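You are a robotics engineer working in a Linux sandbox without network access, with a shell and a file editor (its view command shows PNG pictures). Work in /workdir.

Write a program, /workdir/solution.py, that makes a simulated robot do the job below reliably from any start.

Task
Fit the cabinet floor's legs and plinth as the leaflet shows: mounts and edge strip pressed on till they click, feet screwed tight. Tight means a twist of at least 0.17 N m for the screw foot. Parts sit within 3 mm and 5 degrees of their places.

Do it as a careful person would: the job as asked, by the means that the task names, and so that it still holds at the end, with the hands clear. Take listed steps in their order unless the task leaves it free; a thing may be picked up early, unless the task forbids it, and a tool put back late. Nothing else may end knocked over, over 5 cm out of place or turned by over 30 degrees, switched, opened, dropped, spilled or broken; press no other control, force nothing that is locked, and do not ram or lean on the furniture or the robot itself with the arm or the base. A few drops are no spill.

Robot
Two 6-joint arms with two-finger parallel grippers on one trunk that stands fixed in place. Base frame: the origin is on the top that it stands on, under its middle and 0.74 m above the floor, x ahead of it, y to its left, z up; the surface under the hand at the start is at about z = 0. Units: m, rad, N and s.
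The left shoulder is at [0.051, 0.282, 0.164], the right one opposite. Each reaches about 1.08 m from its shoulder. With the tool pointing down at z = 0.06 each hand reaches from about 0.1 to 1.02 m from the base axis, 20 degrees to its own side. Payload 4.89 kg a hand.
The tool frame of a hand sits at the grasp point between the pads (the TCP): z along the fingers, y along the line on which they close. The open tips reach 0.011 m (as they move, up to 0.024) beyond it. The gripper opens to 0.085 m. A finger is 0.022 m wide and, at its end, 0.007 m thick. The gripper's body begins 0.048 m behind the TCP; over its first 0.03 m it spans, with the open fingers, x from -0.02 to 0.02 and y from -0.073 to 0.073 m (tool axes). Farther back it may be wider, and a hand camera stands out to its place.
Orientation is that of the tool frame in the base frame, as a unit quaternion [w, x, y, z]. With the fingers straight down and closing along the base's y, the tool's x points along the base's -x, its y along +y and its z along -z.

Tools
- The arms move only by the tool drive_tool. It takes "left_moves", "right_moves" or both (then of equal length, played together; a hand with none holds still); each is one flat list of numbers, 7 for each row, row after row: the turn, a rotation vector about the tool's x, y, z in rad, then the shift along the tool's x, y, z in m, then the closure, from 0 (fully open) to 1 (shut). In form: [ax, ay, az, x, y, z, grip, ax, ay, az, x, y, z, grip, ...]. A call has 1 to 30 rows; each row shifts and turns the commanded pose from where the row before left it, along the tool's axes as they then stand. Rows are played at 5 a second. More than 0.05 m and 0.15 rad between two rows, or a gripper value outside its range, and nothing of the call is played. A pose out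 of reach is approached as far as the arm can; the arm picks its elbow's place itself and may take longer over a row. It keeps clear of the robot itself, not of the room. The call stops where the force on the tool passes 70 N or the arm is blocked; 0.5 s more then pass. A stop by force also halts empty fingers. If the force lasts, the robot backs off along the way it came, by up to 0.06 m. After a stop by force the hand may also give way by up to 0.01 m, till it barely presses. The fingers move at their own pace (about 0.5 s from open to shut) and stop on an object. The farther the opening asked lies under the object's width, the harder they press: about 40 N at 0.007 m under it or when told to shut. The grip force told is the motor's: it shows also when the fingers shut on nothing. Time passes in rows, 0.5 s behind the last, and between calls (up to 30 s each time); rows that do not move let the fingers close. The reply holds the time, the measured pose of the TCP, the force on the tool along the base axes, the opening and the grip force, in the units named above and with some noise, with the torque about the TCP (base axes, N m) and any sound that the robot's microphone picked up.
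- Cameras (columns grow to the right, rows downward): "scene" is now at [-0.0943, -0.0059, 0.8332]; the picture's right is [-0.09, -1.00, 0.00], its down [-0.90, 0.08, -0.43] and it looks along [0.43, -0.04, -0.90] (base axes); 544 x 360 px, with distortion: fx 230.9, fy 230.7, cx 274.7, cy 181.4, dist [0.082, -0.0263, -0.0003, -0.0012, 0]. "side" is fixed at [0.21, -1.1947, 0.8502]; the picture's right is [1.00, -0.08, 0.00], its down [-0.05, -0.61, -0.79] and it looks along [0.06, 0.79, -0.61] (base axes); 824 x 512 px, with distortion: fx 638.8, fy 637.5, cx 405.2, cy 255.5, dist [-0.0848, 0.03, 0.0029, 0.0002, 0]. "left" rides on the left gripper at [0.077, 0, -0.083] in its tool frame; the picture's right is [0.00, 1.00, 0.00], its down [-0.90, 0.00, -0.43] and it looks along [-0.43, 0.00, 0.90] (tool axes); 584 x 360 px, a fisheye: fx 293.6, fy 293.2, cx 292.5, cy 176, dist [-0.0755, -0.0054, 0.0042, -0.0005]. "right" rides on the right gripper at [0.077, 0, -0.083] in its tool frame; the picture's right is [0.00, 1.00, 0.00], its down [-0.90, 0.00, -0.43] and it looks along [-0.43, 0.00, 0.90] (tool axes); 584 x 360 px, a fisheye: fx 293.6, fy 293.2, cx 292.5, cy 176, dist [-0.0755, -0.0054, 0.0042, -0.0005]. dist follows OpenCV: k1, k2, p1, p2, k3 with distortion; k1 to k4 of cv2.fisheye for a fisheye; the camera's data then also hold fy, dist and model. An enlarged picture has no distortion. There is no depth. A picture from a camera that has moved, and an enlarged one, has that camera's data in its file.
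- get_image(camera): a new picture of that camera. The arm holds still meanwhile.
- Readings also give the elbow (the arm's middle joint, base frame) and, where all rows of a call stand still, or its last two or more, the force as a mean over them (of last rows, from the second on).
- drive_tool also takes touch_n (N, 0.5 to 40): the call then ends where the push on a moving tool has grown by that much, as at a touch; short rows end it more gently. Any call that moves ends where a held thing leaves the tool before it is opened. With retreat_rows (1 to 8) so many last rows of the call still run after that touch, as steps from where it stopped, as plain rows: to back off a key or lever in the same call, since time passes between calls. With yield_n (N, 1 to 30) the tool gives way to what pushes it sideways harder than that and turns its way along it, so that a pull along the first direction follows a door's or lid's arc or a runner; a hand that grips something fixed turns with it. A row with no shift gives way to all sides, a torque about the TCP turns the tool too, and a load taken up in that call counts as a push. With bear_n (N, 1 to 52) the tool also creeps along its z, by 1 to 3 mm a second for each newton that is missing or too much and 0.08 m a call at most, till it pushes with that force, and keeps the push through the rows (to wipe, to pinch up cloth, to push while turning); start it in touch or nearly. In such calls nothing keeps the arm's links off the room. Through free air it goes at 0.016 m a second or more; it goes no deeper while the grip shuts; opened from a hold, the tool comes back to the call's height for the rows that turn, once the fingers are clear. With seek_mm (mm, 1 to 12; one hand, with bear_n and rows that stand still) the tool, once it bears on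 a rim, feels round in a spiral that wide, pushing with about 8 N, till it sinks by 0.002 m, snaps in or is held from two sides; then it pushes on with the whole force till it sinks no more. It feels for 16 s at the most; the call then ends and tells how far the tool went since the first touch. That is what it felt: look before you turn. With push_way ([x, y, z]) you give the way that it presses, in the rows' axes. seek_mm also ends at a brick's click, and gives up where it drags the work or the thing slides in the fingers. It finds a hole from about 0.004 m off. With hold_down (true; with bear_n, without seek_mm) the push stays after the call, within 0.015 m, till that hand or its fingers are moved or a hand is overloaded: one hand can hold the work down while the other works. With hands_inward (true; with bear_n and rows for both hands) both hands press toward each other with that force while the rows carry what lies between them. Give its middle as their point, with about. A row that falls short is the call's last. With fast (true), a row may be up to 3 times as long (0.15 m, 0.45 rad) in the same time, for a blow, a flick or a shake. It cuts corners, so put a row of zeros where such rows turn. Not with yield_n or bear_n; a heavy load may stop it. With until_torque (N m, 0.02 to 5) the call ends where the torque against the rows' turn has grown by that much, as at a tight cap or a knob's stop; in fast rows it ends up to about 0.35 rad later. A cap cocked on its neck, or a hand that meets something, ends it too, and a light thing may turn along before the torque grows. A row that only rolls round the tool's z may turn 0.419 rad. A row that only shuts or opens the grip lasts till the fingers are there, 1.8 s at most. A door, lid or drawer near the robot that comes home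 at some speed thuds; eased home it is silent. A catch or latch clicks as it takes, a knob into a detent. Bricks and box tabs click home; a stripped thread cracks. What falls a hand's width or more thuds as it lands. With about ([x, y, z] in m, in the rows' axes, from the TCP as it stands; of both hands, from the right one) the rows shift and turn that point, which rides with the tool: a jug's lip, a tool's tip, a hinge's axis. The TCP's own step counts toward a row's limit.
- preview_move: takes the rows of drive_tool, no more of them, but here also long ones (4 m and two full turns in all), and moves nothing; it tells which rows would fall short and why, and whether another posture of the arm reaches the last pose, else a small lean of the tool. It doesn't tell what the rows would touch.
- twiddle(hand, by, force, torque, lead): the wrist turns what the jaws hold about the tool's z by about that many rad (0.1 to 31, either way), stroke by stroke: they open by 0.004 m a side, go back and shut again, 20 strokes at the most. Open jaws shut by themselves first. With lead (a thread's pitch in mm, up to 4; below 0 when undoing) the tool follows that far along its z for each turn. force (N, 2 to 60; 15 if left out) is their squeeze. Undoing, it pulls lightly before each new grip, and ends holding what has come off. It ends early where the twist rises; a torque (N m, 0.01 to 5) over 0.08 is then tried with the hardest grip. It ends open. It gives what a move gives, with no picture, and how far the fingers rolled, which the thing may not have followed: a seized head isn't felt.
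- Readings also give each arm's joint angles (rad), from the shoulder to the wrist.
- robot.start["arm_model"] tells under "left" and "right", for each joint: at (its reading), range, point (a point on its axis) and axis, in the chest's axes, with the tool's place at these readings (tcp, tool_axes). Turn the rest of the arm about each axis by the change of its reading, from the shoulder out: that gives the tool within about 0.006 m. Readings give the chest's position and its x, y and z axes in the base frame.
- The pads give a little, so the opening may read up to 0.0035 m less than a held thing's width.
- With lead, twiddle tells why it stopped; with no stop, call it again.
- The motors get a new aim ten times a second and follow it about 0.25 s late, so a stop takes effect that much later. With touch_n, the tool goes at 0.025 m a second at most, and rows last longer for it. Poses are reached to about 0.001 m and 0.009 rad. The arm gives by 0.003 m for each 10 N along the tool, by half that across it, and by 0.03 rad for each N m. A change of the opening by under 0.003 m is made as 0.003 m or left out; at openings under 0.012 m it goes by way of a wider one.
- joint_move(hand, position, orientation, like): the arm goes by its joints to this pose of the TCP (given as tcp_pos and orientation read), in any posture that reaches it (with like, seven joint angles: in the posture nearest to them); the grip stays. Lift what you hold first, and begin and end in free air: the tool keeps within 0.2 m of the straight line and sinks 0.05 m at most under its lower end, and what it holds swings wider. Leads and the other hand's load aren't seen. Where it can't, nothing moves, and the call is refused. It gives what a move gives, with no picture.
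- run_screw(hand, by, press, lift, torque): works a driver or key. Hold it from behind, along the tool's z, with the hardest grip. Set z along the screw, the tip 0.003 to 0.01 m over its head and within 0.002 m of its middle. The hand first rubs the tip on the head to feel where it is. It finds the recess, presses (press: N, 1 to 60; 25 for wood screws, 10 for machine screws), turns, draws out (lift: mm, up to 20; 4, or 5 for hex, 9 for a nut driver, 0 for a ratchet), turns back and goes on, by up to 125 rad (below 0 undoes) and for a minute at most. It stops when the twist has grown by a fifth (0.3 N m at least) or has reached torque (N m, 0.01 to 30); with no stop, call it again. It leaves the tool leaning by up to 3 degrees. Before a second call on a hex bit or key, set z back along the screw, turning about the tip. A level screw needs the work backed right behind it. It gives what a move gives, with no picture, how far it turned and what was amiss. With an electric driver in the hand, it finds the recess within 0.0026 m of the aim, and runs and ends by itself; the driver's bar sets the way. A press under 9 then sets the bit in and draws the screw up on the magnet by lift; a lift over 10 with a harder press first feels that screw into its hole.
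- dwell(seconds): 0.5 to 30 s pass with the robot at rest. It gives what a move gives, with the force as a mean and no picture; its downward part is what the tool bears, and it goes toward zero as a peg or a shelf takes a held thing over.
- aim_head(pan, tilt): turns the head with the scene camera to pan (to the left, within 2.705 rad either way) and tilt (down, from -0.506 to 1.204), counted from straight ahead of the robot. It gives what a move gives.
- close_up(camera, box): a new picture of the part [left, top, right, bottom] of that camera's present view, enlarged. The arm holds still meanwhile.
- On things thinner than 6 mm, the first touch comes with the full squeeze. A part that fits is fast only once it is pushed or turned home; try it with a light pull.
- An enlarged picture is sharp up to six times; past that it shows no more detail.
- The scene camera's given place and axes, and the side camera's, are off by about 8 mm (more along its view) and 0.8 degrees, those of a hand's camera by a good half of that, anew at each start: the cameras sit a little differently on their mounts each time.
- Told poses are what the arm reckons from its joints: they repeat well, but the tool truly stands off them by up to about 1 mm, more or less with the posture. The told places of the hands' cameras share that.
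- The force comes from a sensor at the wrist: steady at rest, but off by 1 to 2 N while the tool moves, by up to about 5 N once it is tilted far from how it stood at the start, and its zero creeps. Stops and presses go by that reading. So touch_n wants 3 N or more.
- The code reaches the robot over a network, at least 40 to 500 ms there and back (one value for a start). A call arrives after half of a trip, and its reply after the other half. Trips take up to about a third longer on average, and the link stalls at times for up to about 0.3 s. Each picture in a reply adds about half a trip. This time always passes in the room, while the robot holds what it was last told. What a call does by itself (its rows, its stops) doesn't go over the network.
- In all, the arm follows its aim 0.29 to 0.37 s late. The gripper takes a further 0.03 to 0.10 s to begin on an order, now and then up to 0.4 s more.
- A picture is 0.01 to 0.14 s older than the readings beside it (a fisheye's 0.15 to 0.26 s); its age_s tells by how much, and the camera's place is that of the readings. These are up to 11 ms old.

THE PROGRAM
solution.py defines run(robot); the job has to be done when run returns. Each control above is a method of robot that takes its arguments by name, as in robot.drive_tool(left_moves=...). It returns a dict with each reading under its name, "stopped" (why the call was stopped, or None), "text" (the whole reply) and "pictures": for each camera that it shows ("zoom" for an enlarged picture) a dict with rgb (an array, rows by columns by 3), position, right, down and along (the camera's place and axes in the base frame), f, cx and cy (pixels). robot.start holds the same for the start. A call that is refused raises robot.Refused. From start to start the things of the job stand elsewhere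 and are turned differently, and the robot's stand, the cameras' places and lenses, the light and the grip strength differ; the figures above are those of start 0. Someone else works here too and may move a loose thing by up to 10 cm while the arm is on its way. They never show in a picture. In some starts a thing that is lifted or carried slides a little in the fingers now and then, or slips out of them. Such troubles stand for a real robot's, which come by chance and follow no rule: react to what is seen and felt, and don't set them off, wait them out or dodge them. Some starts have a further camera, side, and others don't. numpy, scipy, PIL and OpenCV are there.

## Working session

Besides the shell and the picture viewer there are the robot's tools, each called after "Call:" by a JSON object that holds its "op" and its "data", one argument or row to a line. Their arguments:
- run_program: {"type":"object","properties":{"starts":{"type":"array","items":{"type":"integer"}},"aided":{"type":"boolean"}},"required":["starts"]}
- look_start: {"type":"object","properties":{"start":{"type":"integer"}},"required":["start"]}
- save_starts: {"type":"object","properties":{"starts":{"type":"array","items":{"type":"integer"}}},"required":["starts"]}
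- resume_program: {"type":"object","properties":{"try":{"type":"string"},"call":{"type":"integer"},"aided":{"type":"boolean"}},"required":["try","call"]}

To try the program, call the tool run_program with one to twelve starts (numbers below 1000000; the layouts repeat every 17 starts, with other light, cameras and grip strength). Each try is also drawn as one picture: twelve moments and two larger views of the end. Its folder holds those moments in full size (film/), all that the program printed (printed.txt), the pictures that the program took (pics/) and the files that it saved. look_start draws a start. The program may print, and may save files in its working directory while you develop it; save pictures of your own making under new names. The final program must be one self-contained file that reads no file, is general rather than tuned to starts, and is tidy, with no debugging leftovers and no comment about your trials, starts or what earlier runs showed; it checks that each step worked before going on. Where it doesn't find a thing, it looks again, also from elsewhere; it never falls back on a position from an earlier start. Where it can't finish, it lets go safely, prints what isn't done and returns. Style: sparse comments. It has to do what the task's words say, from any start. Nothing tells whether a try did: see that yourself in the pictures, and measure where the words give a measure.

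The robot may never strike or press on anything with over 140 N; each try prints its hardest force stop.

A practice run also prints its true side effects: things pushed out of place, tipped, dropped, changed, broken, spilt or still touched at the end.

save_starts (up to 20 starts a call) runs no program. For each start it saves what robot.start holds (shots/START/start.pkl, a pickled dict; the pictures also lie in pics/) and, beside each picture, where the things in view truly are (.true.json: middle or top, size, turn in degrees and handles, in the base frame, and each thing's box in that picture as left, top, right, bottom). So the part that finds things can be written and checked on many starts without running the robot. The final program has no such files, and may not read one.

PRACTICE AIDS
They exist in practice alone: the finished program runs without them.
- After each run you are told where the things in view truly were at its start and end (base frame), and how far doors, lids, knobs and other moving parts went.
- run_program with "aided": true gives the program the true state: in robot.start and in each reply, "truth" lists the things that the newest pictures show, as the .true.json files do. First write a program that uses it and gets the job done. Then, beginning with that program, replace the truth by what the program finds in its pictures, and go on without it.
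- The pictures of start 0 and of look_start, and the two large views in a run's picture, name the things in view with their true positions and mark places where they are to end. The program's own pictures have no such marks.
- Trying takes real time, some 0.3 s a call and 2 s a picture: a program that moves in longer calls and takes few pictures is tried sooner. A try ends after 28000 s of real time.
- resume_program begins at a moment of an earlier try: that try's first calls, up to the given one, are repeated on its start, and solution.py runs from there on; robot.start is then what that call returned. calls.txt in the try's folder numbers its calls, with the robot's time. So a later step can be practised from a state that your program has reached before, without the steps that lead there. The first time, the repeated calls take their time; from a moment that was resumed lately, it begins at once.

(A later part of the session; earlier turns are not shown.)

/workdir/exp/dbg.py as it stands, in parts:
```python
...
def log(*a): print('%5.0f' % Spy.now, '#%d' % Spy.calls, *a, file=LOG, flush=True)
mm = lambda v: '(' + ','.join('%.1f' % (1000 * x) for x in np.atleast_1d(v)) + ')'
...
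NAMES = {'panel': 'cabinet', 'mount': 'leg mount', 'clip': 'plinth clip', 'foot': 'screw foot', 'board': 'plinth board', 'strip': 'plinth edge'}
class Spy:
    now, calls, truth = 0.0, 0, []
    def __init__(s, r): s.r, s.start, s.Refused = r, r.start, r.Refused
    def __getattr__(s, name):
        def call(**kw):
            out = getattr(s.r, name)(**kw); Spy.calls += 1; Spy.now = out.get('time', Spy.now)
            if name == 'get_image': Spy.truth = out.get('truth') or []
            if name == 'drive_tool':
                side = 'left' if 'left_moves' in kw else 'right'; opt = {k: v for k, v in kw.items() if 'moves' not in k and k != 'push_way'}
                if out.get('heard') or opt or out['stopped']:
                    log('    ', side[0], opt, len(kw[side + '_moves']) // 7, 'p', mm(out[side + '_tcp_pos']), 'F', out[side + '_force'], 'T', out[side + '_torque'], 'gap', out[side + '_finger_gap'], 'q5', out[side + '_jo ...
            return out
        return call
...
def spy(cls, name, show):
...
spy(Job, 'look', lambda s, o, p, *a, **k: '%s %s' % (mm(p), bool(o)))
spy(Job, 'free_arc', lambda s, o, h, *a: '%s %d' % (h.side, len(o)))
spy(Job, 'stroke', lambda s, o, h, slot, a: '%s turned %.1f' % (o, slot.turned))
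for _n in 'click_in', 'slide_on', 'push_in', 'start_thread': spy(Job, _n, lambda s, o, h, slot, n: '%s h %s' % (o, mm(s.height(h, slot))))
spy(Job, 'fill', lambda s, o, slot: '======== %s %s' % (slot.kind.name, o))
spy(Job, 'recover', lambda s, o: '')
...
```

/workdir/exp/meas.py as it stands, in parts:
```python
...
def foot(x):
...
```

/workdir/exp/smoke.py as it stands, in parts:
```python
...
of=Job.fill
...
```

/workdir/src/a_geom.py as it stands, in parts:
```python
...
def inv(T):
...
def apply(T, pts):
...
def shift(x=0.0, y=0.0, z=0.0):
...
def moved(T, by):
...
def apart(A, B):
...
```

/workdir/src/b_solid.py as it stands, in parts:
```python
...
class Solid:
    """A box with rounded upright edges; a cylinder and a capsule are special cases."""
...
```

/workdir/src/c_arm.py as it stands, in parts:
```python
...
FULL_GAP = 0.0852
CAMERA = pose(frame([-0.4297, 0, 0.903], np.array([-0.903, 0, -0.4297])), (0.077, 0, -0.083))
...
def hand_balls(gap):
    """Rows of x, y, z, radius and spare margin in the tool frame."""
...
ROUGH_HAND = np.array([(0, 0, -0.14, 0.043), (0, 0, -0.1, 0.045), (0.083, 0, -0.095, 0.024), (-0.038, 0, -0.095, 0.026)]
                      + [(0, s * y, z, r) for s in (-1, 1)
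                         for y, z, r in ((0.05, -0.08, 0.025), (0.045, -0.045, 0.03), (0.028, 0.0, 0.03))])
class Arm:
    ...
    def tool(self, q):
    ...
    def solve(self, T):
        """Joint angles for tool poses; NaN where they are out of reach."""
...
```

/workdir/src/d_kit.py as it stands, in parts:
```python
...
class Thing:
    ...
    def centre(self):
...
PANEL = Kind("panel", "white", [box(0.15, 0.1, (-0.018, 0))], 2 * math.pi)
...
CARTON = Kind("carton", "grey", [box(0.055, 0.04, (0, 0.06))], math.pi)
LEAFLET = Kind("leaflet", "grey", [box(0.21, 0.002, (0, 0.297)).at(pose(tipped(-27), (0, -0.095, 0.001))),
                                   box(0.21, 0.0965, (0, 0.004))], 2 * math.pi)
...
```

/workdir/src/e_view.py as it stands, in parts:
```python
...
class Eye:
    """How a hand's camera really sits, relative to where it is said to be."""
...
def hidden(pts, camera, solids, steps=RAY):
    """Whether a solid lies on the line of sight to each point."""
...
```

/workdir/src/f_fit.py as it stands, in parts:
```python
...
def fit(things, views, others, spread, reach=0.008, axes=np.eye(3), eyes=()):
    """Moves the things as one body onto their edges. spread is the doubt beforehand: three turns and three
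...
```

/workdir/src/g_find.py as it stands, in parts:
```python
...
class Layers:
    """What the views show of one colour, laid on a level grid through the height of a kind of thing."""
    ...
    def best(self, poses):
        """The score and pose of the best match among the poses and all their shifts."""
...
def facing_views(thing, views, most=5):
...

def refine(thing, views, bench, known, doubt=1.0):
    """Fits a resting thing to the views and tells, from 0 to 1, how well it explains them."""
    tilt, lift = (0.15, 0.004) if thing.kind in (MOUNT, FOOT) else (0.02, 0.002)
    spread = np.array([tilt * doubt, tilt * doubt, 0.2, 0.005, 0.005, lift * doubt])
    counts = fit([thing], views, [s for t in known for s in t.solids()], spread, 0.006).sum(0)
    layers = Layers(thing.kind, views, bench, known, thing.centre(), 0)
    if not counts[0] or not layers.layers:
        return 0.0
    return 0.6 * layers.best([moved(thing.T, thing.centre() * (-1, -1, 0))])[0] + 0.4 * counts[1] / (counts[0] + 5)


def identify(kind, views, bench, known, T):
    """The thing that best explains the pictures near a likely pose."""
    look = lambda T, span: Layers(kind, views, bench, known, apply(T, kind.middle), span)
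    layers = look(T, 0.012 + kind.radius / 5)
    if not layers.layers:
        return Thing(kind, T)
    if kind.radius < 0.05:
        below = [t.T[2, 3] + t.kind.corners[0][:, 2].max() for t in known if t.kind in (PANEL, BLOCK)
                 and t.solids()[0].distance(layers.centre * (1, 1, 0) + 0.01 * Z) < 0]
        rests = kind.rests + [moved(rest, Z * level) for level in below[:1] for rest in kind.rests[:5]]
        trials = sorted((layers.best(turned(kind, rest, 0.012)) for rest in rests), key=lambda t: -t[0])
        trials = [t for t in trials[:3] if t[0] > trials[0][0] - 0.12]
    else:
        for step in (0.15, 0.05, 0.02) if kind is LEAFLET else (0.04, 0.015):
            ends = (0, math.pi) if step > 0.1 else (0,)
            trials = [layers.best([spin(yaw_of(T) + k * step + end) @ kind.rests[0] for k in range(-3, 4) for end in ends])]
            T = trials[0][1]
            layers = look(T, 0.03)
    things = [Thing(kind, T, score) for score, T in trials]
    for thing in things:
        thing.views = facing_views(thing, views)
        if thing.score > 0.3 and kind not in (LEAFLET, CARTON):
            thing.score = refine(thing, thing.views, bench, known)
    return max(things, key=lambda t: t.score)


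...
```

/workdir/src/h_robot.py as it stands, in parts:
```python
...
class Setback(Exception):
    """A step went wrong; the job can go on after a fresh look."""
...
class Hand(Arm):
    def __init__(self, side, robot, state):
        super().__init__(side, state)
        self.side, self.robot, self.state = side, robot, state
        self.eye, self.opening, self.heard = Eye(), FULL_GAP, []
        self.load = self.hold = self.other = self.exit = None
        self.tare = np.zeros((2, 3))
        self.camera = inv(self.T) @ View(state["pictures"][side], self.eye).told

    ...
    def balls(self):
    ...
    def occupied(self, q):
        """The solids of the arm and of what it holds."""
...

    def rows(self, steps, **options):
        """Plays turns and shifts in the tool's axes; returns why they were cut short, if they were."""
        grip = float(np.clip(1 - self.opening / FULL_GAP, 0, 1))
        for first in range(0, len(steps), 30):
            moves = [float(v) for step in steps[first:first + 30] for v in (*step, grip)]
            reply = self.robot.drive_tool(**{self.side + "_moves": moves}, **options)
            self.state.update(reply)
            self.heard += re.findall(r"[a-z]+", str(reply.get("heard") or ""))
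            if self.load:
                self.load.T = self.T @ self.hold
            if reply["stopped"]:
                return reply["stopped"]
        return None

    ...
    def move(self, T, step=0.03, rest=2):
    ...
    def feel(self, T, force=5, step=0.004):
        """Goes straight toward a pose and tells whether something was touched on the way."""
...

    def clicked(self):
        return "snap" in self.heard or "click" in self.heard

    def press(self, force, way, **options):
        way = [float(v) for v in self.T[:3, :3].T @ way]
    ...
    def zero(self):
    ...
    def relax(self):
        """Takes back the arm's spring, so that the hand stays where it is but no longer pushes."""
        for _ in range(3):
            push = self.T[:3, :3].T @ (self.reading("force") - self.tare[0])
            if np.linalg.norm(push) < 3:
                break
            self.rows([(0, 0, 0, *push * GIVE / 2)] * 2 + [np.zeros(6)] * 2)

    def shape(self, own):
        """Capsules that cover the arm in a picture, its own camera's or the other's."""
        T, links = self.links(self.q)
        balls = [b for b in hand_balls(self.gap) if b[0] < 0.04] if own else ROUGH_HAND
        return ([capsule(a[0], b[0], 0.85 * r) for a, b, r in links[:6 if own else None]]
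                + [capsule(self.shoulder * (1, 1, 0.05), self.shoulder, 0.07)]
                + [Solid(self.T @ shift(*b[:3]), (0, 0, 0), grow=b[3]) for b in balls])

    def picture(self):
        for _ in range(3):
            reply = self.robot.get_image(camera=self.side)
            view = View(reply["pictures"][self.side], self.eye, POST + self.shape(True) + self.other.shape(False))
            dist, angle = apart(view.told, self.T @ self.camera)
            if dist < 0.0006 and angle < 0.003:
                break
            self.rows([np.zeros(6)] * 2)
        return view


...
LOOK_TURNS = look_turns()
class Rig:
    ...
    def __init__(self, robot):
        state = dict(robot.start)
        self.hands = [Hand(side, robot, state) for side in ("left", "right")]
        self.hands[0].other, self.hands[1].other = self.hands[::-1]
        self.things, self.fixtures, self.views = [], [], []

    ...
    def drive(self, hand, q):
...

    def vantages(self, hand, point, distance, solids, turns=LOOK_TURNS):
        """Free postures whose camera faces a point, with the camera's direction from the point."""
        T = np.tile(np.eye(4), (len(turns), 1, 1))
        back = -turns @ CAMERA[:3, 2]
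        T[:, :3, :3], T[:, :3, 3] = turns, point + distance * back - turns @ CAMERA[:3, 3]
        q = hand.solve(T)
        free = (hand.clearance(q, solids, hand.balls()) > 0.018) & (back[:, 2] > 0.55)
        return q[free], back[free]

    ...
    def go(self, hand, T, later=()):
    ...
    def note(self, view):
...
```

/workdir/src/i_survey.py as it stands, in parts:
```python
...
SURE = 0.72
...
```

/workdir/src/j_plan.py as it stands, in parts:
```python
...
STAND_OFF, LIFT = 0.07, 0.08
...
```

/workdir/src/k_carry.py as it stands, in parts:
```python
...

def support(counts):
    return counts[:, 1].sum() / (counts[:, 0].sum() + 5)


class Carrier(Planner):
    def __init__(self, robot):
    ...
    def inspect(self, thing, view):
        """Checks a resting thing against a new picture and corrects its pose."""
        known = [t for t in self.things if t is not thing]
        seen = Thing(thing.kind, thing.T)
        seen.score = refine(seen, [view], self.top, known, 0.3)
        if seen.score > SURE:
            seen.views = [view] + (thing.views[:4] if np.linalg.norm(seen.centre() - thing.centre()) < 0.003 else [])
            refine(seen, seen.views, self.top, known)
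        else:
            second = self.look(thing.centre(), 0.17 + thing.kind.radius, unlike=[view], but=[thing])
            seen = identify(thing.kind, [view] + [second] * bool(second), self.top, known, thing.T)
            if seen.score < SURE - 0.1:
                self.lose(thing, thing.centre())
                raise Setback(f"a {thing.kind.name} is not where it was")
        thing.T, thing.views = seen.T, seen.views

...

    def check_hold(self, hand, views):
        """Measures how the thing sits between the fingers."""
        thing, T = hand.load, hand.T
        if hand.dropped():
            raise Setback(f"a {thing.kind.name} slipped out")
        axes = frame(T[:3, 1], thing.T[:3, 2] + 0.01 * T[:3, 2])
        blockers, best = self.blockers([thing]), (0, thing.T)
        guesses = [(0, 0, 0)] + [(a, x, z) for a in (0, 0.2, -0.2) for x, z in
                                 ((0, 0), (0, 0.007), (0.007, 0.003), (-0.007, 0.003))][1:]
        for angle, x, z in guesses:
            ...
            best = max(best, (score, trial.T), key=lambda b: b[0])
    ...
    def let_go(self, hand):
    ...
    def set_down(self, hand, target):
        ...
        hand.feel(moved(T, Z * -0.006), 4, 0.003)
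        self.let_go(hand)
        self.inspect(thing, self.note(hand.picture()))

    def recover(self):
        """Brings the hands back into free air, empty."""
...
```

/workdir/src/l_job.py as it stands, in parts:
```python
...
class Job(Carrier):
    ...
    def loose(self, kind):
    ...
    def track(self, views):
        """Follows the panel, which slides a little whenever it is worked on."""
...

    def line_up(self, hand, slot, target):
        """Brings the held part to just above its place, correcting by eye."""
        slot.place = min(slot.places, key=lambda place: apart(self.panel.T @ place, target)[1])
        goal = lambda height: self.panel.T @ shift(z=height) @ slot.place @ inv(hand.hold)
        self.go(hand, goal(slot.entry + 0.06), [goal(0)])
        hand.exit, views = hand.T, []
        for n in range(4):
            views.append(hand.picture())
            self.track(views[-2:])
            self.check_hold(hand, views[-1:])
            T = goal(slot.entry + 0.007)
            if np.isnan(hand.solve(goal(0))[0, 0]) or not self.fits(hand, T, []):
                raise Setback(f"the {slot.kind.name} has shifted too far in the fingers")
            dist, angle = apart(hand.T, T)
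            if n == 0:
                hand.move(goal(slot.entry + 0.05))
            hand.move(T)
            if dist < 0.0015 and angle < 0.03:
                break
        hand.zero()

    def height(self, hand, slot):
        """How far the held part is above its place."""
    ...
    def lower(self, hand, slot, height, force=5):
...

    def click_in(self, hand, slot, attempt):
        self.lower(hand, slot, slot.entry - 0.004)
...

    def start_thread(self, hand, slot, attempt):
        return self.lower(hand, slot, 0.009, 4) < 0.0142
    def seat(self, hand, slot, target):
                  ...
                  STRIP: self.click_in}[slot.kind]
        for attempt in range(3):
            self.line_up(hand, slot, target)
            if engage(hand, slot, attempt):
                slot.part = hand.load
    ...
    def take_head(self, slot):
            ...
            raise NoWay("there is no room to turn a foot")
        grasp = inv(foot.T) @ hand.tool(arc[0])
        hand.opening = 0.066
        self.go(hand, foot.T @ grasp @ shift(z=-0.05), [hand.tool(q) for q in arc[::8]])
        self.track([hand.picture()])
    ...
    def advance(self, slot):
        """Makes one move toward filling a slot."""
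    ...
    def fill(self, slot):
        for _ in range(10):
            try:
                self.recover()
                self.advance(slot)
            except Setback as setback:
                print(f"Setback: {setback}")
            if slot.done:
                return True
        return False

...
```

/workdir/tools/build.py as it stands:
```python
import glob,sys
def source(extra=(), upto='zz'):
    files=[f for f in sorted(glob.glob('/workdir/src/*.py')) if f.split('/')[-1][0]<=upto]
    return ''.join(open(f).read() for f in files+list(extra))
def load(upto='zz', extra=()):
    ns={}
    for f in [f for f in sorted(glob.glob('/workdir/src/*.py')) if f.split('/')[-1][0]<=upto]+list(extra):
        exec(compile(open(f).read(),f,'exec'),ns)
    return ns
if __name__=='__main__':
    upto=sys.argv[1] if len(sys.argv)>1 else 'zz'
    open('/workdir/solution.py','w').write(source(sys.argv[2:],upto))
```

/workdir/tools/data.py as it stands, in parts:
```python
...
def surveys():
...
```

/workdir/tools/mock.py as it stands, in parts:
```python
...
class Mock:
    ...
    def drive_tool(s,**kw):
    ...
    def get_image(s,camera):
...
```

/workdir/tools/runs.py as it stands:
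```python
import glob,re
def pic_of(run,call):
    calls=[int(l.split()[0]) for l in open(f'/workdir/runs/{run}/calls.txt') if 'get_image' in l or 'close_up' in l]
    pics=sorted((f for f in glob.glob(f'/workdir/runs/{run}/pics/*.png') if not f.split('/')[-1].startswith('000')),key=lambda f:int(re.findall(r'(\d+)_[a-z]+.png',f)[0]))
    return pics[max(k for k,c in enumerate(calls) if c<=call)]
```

View /workdir/v/a.png

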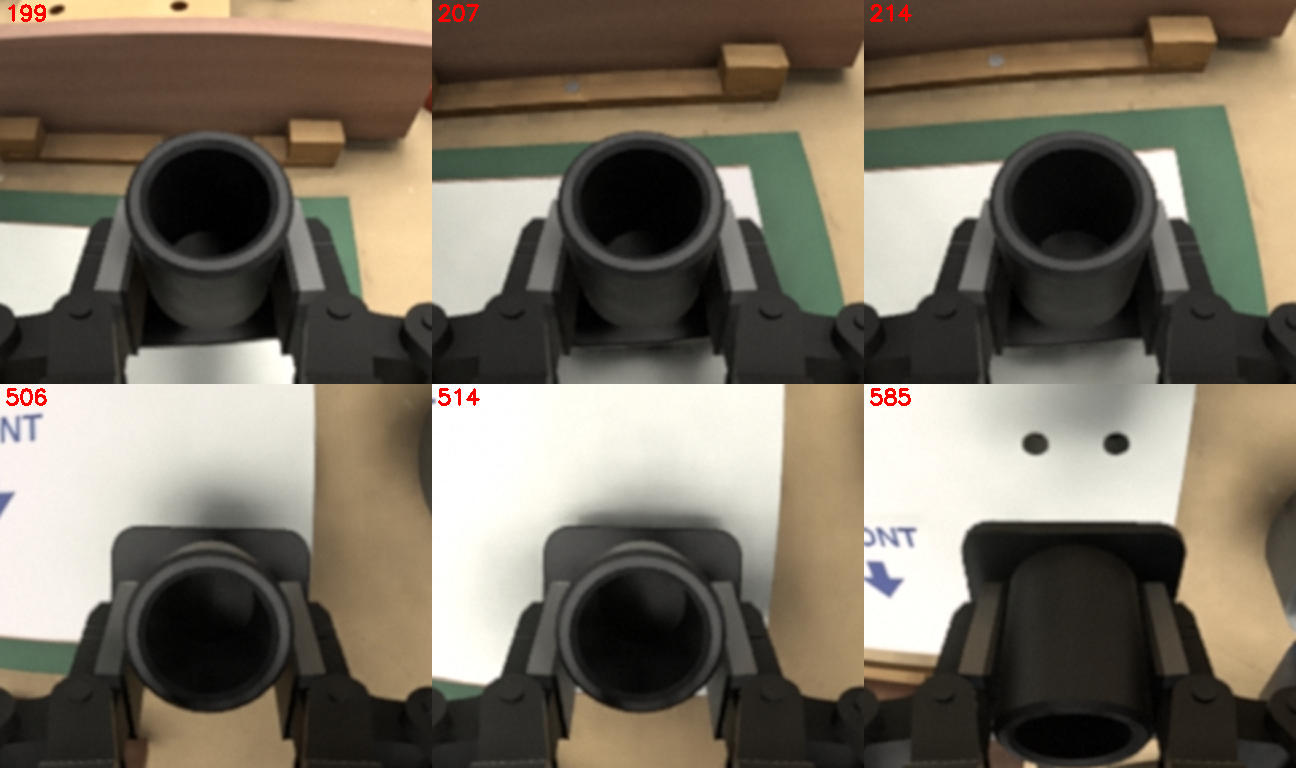

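```bash
cd /workdir && for s in 5 8 13; do echo == $s; grep -E "HEARD|start_thread|fill|stroke True" runs/020_start$s/log.txt | cut -c1-165 | sed 's/stopped in.*//' | awk '/clip True/{f=1} f' | head -34; done; grep -c . runs/020_start0/printed.txt
```

```text
== 5
  653 #378 fill ======== clip True 
  699 #406 fill ======== clip True 
  739 #431      l {'touch_n': 4} 5 p (379.2,-55.1,125.6) F [0.4, -0.4, 2.6] T [0.04, 0.07, 0.01] gap 0.0511 q5 0.438 HEARD pop 
  739 #431 start_thread True h (11.3) 
  742 #434 fill ======== foot False [2.9s]
== 8
  598 #359 fill ======== clip True 
  608 #366 fill ======== clip False [2.7s]
== 13
  796 #644 fill ======== clip True 
  848 #688 fill ======== clip True 
  884 #718 start_thread True h (11.4) 
  890 #719      l {'bear_n': 4, 'until_torque': 0.16} 23 p (367.0,38.0,123.0) F [-0.2, 0.3, 3.9] T [-0.19, 0.0, 0.04] gap 0.0517 q5 -2.965 HEARD pop 
  932 #736 stroke True turned 19.0 
  942 #746 fill ======== foot True 
  982 #781 start_thread True h (9.4) 
 1002 #799      l {} 1 p (367.1,-65.1,125.4) F [-0.2, 0.2, -0.3] T [-0.11, 0.01, 0.01] gap 0.0517 q5 2.965 HEARD pop 
 1008 #801      l {} 1 p (367.3,-64.6,120.7) F [0.2, 0.6, -0.3] T [-0.1, 0.05, -0.01] gap 0.0645 q5 -2.967 HEARD snap 
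 1050 #817 stroke True turned 18.6 
 1061 #828 fill ======== foot True 
 1133 #887      l {'touch_n': 4} 5 p (154.9,36.0,123.4) F [-0.5, -0.4, 0.9] T [0.13, -0.08, -0.04] gap 0.0517 q5 2.571 HEARD pop 
 1133 #887 start_thread True h (12.2) 
 1134 #888      l {} 1 p (155.1,37.0,123.4) F [-0.7, -0.6, -0.1] T [0.1, -0.12, -0.03] gap 0.0601 q5 2.571 HEARD snap 
 1140 #895 fill ======== foot False [2.5s]
11
```

```bash
cd /workdir
python - <<'E'
import re
def sub(path, old, new, n=1):
    s=open(path).read(); assert s.count(old)>=1, (path, old); open(path,'w').write(s.replace(old,new) if n==0 else s.replace(old,new,n))
h='/workdir/src/h_robot.py'
sub(h,'''        self.eye, self.opening, self.heard = Eye(), FULL_GAP, []
''','''        self.eye, self.opening = Eye(), FULL_GAP
''')
sub(h,'''            reply = self.robot.drive_tool(**{self.side + "_moves": moves}, **options)
            self.state.update(reply)
            self.heard += re.findall(r"[a-z]+", str(reply.get("heard") or ""))
''','''            reply = self.listen(self.robot.drive_tool(**{self.side + "_moves": moves}, **options))
            self.state.update(reply)
''')
sub(h,'''    def rows(self, steps, **options):''','''    def listen(self, reply):
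        """Counts the parts that are home: each snaps or clicks as it takes and pops as it comes loose."""
        words = re.findall(r"[a-z]+", str(reply.get("heard") or ""))
        self.state["home"] += words.count("snap") + words.count("click") - words.count("pop")
        return reply

    def rows(self, steps, **options):''')
sub(h,'''    def clicked(self):
        return "snap" in self.heard or "click" in self.heard

''','')
sub(h,'''        balls = [b for b in hand_balls(self.gap) if b[0] < 0.04] if own else ROUGH_HAND
''','''        balls = [b for b in hand_balls(self.gap) if b[0] < 0.04 or not own] if own or self.load else ROUGH_HAND
''')
sub(h,'''            reply = self.robot.get_image(camera=self.side)
''','''            reply = self.listen(self.robot.get_image(camera=self.side))
''')
sub(h,'dist < 0.0006 and angle < 0.003','dist < 0.001 and angle < 0.006')
sub(h,'''        state = dict(robot.start)
        self.hands = [Hand(side, robot, state) for side in ("left", "right")]''','''        self.state = dict(robot.start, home=0)
        self.hands = [Hand(side, robot, self.state) for side in ("left", "right")]''')
sub(h,'''    def vantages(self, hand, point, distance, solids, turns=LOOK_TURNS):''','''    def vantages(self, hand, point, distance, solids, turns=LOOK_TURNS, lowest=0.55):''')
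sub(h,'(back[:, 2] > 0.55)','(back[:, 2] > lowest)')
k='/workdir/src/k_carry.py'
sub(k,'''    def check_hold(self, hand, views):''','''    def watch(self, hand):
        """The hands that see a held thing, once the other one has gone to see it from the side."""
        other, thing = hand.other, hand.load
        postures = hand.solve([hand.T, hand.exit, hand.T @ shift(z=-STAND_OFF), moved(hand.T, Z * -0.04)])
        solids = self.solids(other) + [s for q in postures if not np.isnan(q[0]) for s in hand.occupied(q)]
        screens = self.solids(other, [thing]) + hand.shape(False)
        pts = thing.kind.balls(thing.T)[:, :3]
        pts, options = pts[::1 + len(pts) // 20], []
        for extra in 0, 0.08, 0.16:
            far = 0.21 + 0.7 * thing.kind.radius + extra
            q, back = self.vantages(other, thing.centre(), far, solids, lowest=0.3)
            cameras = np.repeat(thing.centre() + far * back, len(pts), 0)
            unseen = hidden(np.tile(pts, (len(q), 1)), cameras, screens).reshape(-1, len(pts)).mean(1)
            effort = np.abs((q - other.q) * (1, 1, 0.8, 0.6, 0.6, 0.5)).sum(1)
            options += zip(6 * unseen - 3 * np.abs(back @ hand.T[:3, 1]) + 0.1 * effort + 8 * extra, q)
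        return [hand] + [other] * any(self.drive(other, q) for _, q in sorted(options, key=lambda o: o[0])[:3])

    def check_hold(self, hand, views):''')
sub(k,'''        self.let_go(hand)
        self.inspect(thing, self.note(hand.picture()))''','''        self.let_go(hand)
        thing.T = moved(target, (thing.centre() - apply(target, thing.kind.middle)) * (1, 1, 0))
        self.inspect(thing, self.note(hand.picture()))''')
g='/workdir/src/g_find.py'
s=open(g).read()
a=s.index('def refine('); b=s.index('def identify(')
s=s[:a]+'''def refine(thing, views, bench, known):
    """The thing as fitted to the views, with a score from 0 to 1; it keeps its tilt unless it clearly lies askew."""
    fits = []
    for tilt, lift in [(0.008, 0.0008)] + [(0.15, 0.004)] * (thing.kind is not PANEL):
        seen = Thing(thing.kind, thing.T)
        seen.views = views
        counts = fit([seen], views, [s for t in known for s in t.solids()], [tilt, tilt, 0.2, 0.005, 0.005, lift], 0.006)
        layers = Layers(thing.kind, views, bench, known, seen.centre(), 0)
        if counts.any() and layers.layers:
            seen.score = 0.6 * layers.best([moved(seen.T, seen.centre() * (-1, -1, 0))])[0] + 0.4 * support(counts)
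        fits.append(seen)
        if seen.score > 0.85:
            break
    return max(fits, key=lambda t: t.score + 0.04 * (t is fits[0]))


'''+s[b:]
s=s.replace('''    things = [Thing(kind, T, score) for score, T in trials]
    for thing in things:
        thing.views = facing_views(thing, views)
        if thing.score > 0.3 and kind not in (LEAFLET, CARTON):
            thing.score = refine(thing, thing.views, bench, known)
    return max(things, key=lambda t: t.score)''','''    things = [Thing(kind, T, score) for score, T in trials]
    if kind not in (LEAFLET, CARTON):
        things = [refine(t, facing_views(t, views), bench, known) if t.score > 0.3 else t for t in things]
    return max(things, key=lambda t: t.score)''')
open(g,'w').write(s)
sub(k,'''def support(counts):
    return counts[:, 1].sum() / (counts[:, 0].sum() + 5)


''','')
open('/workdir/src/f_fit.py','a').write('''

def support(counts):
    return counts[:, 1].sum() / (counts[:, 0].sum() + 5)
''')
sub(k,'''        seen = Thing(thing.kind, thing.T)
        seen.score = refine(seen, [view], self.top, known, 0.3)
        if seen.score > SURE:
            seen.views = [view] + (thing.views[:4] if np.linalg.norm(seen.centre() - thing.centre()) < 0.003 else [])
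            refine(seen, seen.views, self.top, known)
        else:''','''        seen = refine(thing, [view], self.top, known)
        if seen.score > SURE:
            if np.linalg.norm(seen.centre() - thing.centre()) < 0.003 and thing.views:
                seen = refine(thing, [view] + thing.views[:4], self.top, known)
        else:''')
j='/workdir/src/l_job.py'
s=open(j).read()
a=s.index('    def line_up('); b=s.index('    def height(')
s=s[:a]+'''    def line_up(self, hand, slot, target):
        """Brings the held part to just above its place, correcting by eye."""
        slot.place = min(slot.places, key=lambda place: apart(self.panel.T @ place, target)[1])
        goal = lambda height: self.panel.T @ shift(z=height) @ slot.place @ inv(hand.hold)
        self.go(hand, goal(slot.entry + 0.06), [goal(0)])
        hand.exit = hand.T
        hand.feel(goal(slot.entry + 0.025), 6, 0.005)
        watchers = self.watch(hand)
        for _ in range(4):
            views = [h.picture() for h in watchers]
            self.track(views)
            self.check_hold(hand, views)
            T = goal(slot.entry + 0.007)
            if np.isnan(hand.solve(goal(0))[0, 0]) or not self.fits(hand, T, []):
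                raise Setback(f"the {slot.kind.name} has shifted too far in the fingers")
            dist, angle = apart(hand.T, T)
            hand.move(T, 0.01)
            if dist < 0.0015 and angle < 0.03:
                break
        hand.zero()

'''+s[b:]
a=s.index('    def click_in('); b=s.index('    def start_thread(')
s=s[:a]+'''    def sink(self, hand, slot, height):
        """Presses lightly until the held part is down at a height or sinks no more."""
        before = self.height(hand, slot)
        for _ in range(6):
            hand.press(10, -self.panel.T[:3, 2])
            now = self.height(hand, slot)
            if now < height or now > before - 0.002:
                return now
            before = now
        return before

    def click_in(self, hand, slot):
        self.lower(hand, slot, slot.entry - 0.004)
        home, down = self.state["home"], -self.panel.T[:3, 2]
        if self.sink(hand, slot, 0.005) > slot.entry - 0.004:
            hand.press(20, down, seek_mm=4)
        for force in 32, 42, 52:
            if self.state["home"] > home or self.height(hand, slot) > slot.entry - 0.003:
                break
            hand.press(force, down)
        return self.state["home"] > home

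    def slide_on(self, hand, slot):
        if self.lower(hand, slot, -0.001) > 0.002 and self.sink(hand, slot, 0.002) > slot.entry - 0.004:
            hand.press(12, -self.panel.T[:3, 2], seek_mm=3)
        if 0.002 < self.height(hand, slot) < slot.entry - 0.004:
            self.sink(hand, slot, 0.002)
        hand.relax()
        return self.height(hand, slot) < 0.003

    def push_in(self, hand, slot):
        self.lower(hand, slot, -0.001)
        for force in 10, 25, 25, 40:
            hand.press(force, -self.panel.T[:3, 2])
            if self.height(hand, slot) < 0.001:
                break
        return self.height(hand, slot) < 0.002

'''+s[b:]
s=s.replace('def start_thread(self, hand, slot, attempt)','def start_thread(self, hand, slot)').replace('for attempt in range(3):','for _ in range(3):').replace('engage(hand, slot, attempt)','engage(hand, slot)')
s=s.replace('''        self.go(hand, foot.T @ grasp @ shift(z=-0.05), [hand.tool(q) for q in arc[::8]])''','''        self.go(hand, foot.T @ grasp @ shift(z=-0.05), [hand.tool(q) for q in arc[::8]])''')
s=s.replace('''        grasp = inv(foot.T) @ hand.tool(arc[0])
        hand.opening = 0.066
        self.go(hand, foot.T @ grasp @ shift(z=-0.05), [hand.tool(q) for q in arc[::8]])''','''        grasp = inv(foot.T) @ hand.tool(arc[2])
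        hand.opening = 0.066
        self.go(hand, foot.T @ grasp @ shift(z=-0.05), [hand.tool(q) for q in arc[2:-2:8]])''')
open(j,'w').write(s)
d='/workdir/exp/dbg.py'
s=open(d).read()
s=s.replace('''            if name == 'get_image': Spy.truth = out.get('truth') or []
''','''            if name == 'get_image': Spy.truth = (Spy.truth if Spy.last == name else []) + (out.get('truth') or [])
            Spy.last = name; pickle.dump((name, kw, bare(out)), REC); REC.flush()
            if name == 'get_image' and out.get('heard'): log('     HEARD', out['heard'])
''').replace('''    now, calls, truth = 0.0, 0, []
''','''    now, calls, truth, last = 0.0, 0, [], ''
''').replace('''class Spy:''','''REC = open('replies.pkl', 'wb')
def bare(r): return {**r, 'pictures': {k: {a: b for a, b in p.items() if a != 'rgb'} for k, p in (r.get('pictures') or {}).items()}}
class Spy:''').replace("lambda s, o, h, slot, n: '%s h %s'","lambda s, o, h, slot: '%s h %s'").replace("'push_in', 'start_thread':","'push_in', 'start_thread':")
s=s.replace("spy(Job, 'free_arc', lambda s, o, h, *a: '%s %d' % (h.side, len(o)))\n","spy(Job, 'watch', lambda s, o, h: 'none' if len(o) < 2 else 'from %s in tool' % mm(inv(h.T)[:3, :3] @ ((o[1].T @ CAMERA)[:3, 3] - h.load.centre())))\n")
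s=s[:s.index("spy(Job, 'fill'")]+'''def checkpoint(s):
    sol = lambda o: (o.T, o.half, o.corner, o.grow)
    pickle.dump(dict(things=[(t.kind.name.upper(), t.T, t.score) for t in s.things], top=sol(s.top), fixtures=[sol(f) for f in s.fixtures],
        slots=[(s.things.index(k.part) if k.part else None, k.place, k.done, k.turned) for k in s.slots], home=s.state['home'], start=FIRST,
        hands=[(h.eye.T, h.eye.tone, h.opening, h.camera) for h in s.hands], state=bare(s.state), calls=Spy.calls), open('ck_%d.pkl' % Spy.calls, 'wb'))
def restore(s, ck):
    s.things = [Thing(globals()[k], T, sc) for k, T, sc in ck['things']]; s.panel = s.of(PANEL)[0]
    s.top, s.fixtures = Solid(*ck['top']), [Solid(*f) for f in ck['fixtures']]; s.state.update(ck['state']); Spy.calls = ck['calls']
    for k, (i, k.place, k.done, k.turned) in ((k, v) for k, v in zip(s.slots, ck['slots'])): k.part = None if i is None else s.things[i]
    for h, v in zip(s.hands, ck['hands']): h.eye.T, h.eye.tone, h.opening, h.camera = v
spy(Job, 'fill', lambda s, o, slot: checkpoint(s) or '======== %s %s home %d' % (slot.kind.name, o, s.state['home']))
spy(Job, 'recover', lambda s, o: '')
spy(Job, 'seat', lambda s, o, *a: '')
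_run = run
def run(robot):
    global FIRST
    robot = Spy(robot); FIRST = robot.start
    if robot.start.get('time', 0) > 1:
        ck = pickle.load(open(open('/workdir/exp/resume.txt').read().strip(), 'rb')); FIRST = robot.start = ck['start']
        Job.survey = lambda s: restore(s, ck)
    pickle.dump(bare(robot.start), REC)
    try: _run(robot)
    except Exception: log(traceback.format_exc()); print(traceback.format_exc()[-600:])
    log('cpu', time.process_time())
'''
open(d,'w').write(s)
sub(j,'''        for _ in range(10):
            try:
                self.recover()
                self.advance(slot)
            except Setback as setback:
                print(f"Setback: {setback}")
            if slot.done:
                return True
        return False''','''        for _ in range(10):
            if slot.done:
                break
            try:
                self.recover()
                self.advance(slot)
            except Setback as setback:
                print(f"Setback: {setback}")
        return slot.done''')
E
cat exp/smoke.py; cat exp/t3.py; cat tools/mock.py
```

```text
import sys; sys.path[:0]=['tools']
import os
from mock import *
ns=Job.__init__.__globals__
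n=int(sys.argv[1]); R=Mock(n); J=Job(R); world=true_world(n)
def fake_find(kind,views,bench,known,count):
    out=[t for t in world if t.kind is kind and t not in known]
    for t in out: t.score=0.9
    return out
ns['find']=fake_find; ns['find_bench']=lambda v:box((-0.07,0.77),(-0.7,0.7),1)
ns['fit']=lambda things,views,*a,**k:np.full((len(views),2),100.)
ns['refine']=lambda *a,**k:0.9
J.face_front=lambda:None
ns['Hand'].dropped=lambda s:False; ns['Hand'].clicked=lambda s:True; ns['Hand'].twist=lambda s:0.3
ns['Hand'].gap=property(lambda s:s.opening+(0.008 if getattr(s,'sq',0) else 0))
og=ns['Hand'].grip
def g(s,o,rows=1): s.sq=o<s.opening; og(s,o,rows)
ns['Hand'].grip=g
ost=Job.stroke
Job.stroke=lambda s,h,slot,a: ost(s,h,slot,a) or slot.turned>19
of=Job.fill
def fill(s,slot):
    t=time.time(); r=of(s,slot); print(slot.kind.name[0],r,'%.0f/%.0fs'%(R.r['time'],time.time()-t),end=' | ',flush=True); return r
Job.fill=fill
J.work(); J.finish(); print('end',R.r['time'])
import sys; sys.path[:0]=['tools']
from dev import *
D=surveys()
for n in (map(int,sys.argv[1:]) if sys.argv[1:] else D):
    d=D[n]; V=calibrated(n,d); V=[v for v in V if v.tag=='survey']; TH=true_things(d['truth']); known=[]; bench=find_bench(V); t=time.time(); o=[]
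    for kind in (PANEL,BOARD,LEAFLET,BLOCK,MOUNT,STRIP,CLIP,FOOT,CARTON):
        F=find(kind,V,bench,known,kind.count); known+=F[:kind.count]; o.append('|'+kind.name[:3])
        for k,th in enumerate(F):
            tr=[u for u in TH if u.kind is kind]; o.append(('~' if k>=kind.count else '')+'%d'%(100*th.score))
            if tr:
                u=min(tr,key=lambda u:np.linalg.norm(u.centre()-th.centre())); e=np.linalg.norm(u.centre()-th.centre())*1000; a=np.degrees(angle_between(u.T[:3,2],th.T[:3,2]))
                if kind.period: a=max(a,abs(np.degrees(wrap(angle_between(u.T[:3,0],th.T[:3,0]),math.pi if kind is not CLIP else 7))))
                o[-1]+='' if e<3.5 and a<6 else (':%d/%d'%(e,a) if e<30 else ':X')
            else:
                for u in [u for u in d['truth'] if kind.name in u['name']][:1]: o[-1]+=':(%d,%d,%d)'%(*(th.centre()-u['centre'])[:2]*1000,np.degrees(wrap(yaw_of(th.T)-np.radians(u['yaw']),kind.period)))
    print(n,'%.0fs'%(time.time()-t),' '.join(o),flush=True)
    mont([draw(V[i],known,mask=False) for i in range(6)],'v/a.png',2)
"""Kinematic stand-in for the robot, with the things at their true places."""
import sys; sys.path[:0]=['/workdir/tools']
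from dev import *
class Mock:
    def __init__(s,n):
        s.start=pickle.load(open(f'/workdir/shots/{n}/start.pkl','rb')); s.r=dict(s.start); s.A={k:Arm(k,s.start) for k in('left','right')}
        s.T={k:s.A[k].tool(np.delete(s.start[k+'_joint angles'],2)) for k in s.A}; s.r['stopped']=None
    def drive_tool(s,**kw):
        for k in s.A:
            rows=np.reshape(kw.get(k+'_moves',[]),(-1,7)); assert len(rows)<=30
            if not len(rows): continue
            for r in rows:
                assert (np.linalg.norm(r[:3])<=0.15 or (np.abs(r[[0,1,3,4,5]]).max()==0 and abs(r[2])<0.419)) and np.linalg.norm(r[3:6])<=0.05,r
                s.T[k]=s.T[k]@pose(rot(r[:3]),r[3:6]); s.r['time']+=0.2
            a=s.A[k]; lo,hi=a.low.copy(),a.high.copy(); a.low=lo-0.08; a.high=hi+0.08; q=a.solve(s.T[k])[0]; a.low,a.high=lo,hi; assert not np.isnan(q[0]); s.r['time']+=0.8
            s.r[k+'_joint angles']=np.insert(q,2,0); s.r[k+'_tcp_pos']=s.T[k][:3,3]; s.r[k+'_orientation']=np.roll(Rotation.from_matrix(s.T[k][:3,:3]).as_quat(),1); s.r[k+'_finger_gap']=FULL_GAP*(1-rows[-1,6])
        return dict(s.r)
    def get_image(s,camera):
        p=dict(s.start['pictures'][camera]); C=s.T[camera]@CAMERA; p.update(position=C[:3,3],right=C[:3,0],down=C[:3,1],along=C[:3,2]); s.r['time']+=0.4
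        return dict(stopped=None,pictures={camera:p})
def true_world(n):
    tr=truth(n); TH=true_things(tr); b=[t for t in TH if t.kind is BOARD][0]; y0=b.T[1,3]-0.21
    if n==6: x0=0.25
    else: x0=0.3
    TH+=[Thing(BLOCK,flat_pose(x0+0.0005,y0+s*0.3325,0,0)) for s in(1,-1)]
    for t in tr:
        for K in (LEAFLET,CARTON):
            if K.name in t['name'] and not any(u.kind is K for u in TH): TH.append(Thing(K,flat_pose(*t['centre'][:2],0,math.radians(t['yaw']))))
    return TH
```

```bash
cd /workdir && sed -i 's/\* (thing.kind is not PANEL):/* (thing.kind in (MOUNT, CLIP, FOOT, STRIP)):/' src/g_find.py && sed -i "s/ns\['refine'\]=lambda \*a,\*\*k:0.9/ns['refine']=lambda t,*a:Thing(t.kind,t.T,0.9)/; s/ns\['Hand'\].clicked=lambda s:True; /Job.click_in=lambda s,h,slot:s.lower(h,slot,0) or True; /" exp/smoke.py && export OMP_NUM_THREADS=1 && (timeout 500 python exp/smoke.py 0 > /tmp/a.txt 2>&1 & timeout 500 python exp/t3.py 0 5 8 9 11 13 14 16 > /tmp/b.txt 2>&1; wait; cat /tmp/a.txt /tmp/b.txt)
```

```text
m True 167/1s | m True 212/0s | m True 312/2s | m True 401/2s | c True 452/1s | c True 509/1s | f True 608/2s | f True 722/2s | f True 813/1s | f True 926/1s | b True 971/1s | s True 1006/0s | end 1011.4000000000478
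0 10s |pan 95 |boa 82 |lea 95:(4,-2,0) |blo 83 76 |mou 90 88 86 86 |str 78 |cli 78 78 |foo 89 88 88 86 ~55:X |car 52:(13,10,89)
Traceback (most recent call last):
  File "/workdir/exp/t3.py", line 5, in <module>
    d=D[n]; V=calibrated(n,d); V=[v for v in V if v.tag=='survey']; TH=true_things(d['truth']); known=[]; bench=find_bench(V); t=time.time(); o=[]
      ~^^^
KeyError: 5
```

```bash
cd /workdir && cat tools/data.py; export OMP_NUM_THREADS=1; python - <<'E'
import sys; sys.path[:0]=['tools']
from data import *
print(list(surveys()))
E
```

```text
import glob,pickle,re,sys,time; sys.path[:0]=['/workdir/tools']
import numpy as np
np.set_printoptions(precision=4,suppress=True,linewidth=170)
def surveys():
    out={}
    for f in sorted(glob.glob('/workdir/runs/01[56]_*/s1.pkl')): out[int(re.search(r'start(\d+)',f)[1])]=pickle.load(open(f,'rb'))
    return out
[0, 6, 9, 18, 19, 20, 21, 22, 24, 25, 27, 28, 29, 30, 31]
```

```bash
cd /workdir && export OMP_NUM_THREADS=1 && (timeout 500 python exp/t3.py 6 9 18 19 20 21 22 > /tmp/a.txt 2>&1 & timeout 500 python exp/t3.py 24 25 27 28 29 30 31 > /tmp/b.txt 2>&1; wait; cat /tmp/a.txt /tmp/b.txt | sed 's/|lea[^|]*//; s/|car.*//'); python tools/build.py zz exp/dbg.py
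```

```text
6 16s |pan 94 |boa 80 |blo 78 73 ~46 |mou 86 84 77 73:2/87 ~40:X |str 79 |cli 81 76 |foo 89 88 82 80:1/84 
9 17s |pan 95 |boa 83 |blo 80 75 ~48 |mou 88 85 80 72 |str 83 |cli 77 76 |foo 87 85 84 78:1/27 ~54:X 
18 12s |pan 95 |boa 84 |blo 79 74 ~46 |mou 88 88 87 84 |str 84 |cli 76 76 |foo 87 87 83 81 ~66:X 
19 16s |pan 95 |boa 76 |blo 81 77 |mou 90 87 85 76 |str 82 |cli 78 75 |foo 89 89 88 84 ~55:X 
20 16s |pan 95 |boa 85 |blo 82 73 ~43 |mou 90 85 85 77 |str 79 |cli 79 75 |foo 90 90 84 81 
21 13s |pan 95 |boa 82 |blo 85 76 |mou 89 86 84 82:0/20 |str 77 |cli 80 73 |foo 90 89 88 84 ~63:X 
22 12s |pan 96 |boa 81 |blo 81 67 ~38 |mou 87 86 86 84 |str 81 |cli 78 77 |foo 89 88 86 81 ~58:X 
24 15s |pan 93 |boa 82 |blo 83 72 ~43 |mou 89 88 85:0/22 83 |str 78 |cli 78 71 |foo 88 85 85 84 
25 10s |pan 96 |boa 82 |blo 84 77 |mou 89 87:1/16 87 87:0/14 |str 77 |cli 81 79 |foo 88 88 85 83 ~61:X 
27 14s |pan 95:4/0 |boa 80:3/0 |blo 82 77 |mou 86:4/0 81:4/0 79 79:4/0 |str 86:2/32 |cli 76:5/1 75:4/1 |foo 90 87 86 82 ~60:X 
28 11s |pan 94 |boa 82 |blo 79 73 ~47 |mou 90 89 88 86 |str 78 |cli 79 79 |foo 89 87 87 84 ~59:X 
29 20s |pan 95 |boa 72:5/0 ~59:X |blo 72 69 ~39 |mou 87 86 86 82 ~41:X |str 77 |cli 78 68:11/171 ~40:X |foo 85 84 79 77 ~54:X 
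30 10s |pan 94 |boa 82 |blo 80 80 |mou 90 87 85 85 |str 80 |cli 81 78 |foo 86 85 83:0/17 82:0/137 ~58:X 
31 19s |pan 93 |boa 80 |blo 70 66 ~42 |mou 84 84 81 81:1/7 ~60:X |str 79 |cli 78 75 |foo 87 82 81 76:2/6 ~62:X 
```

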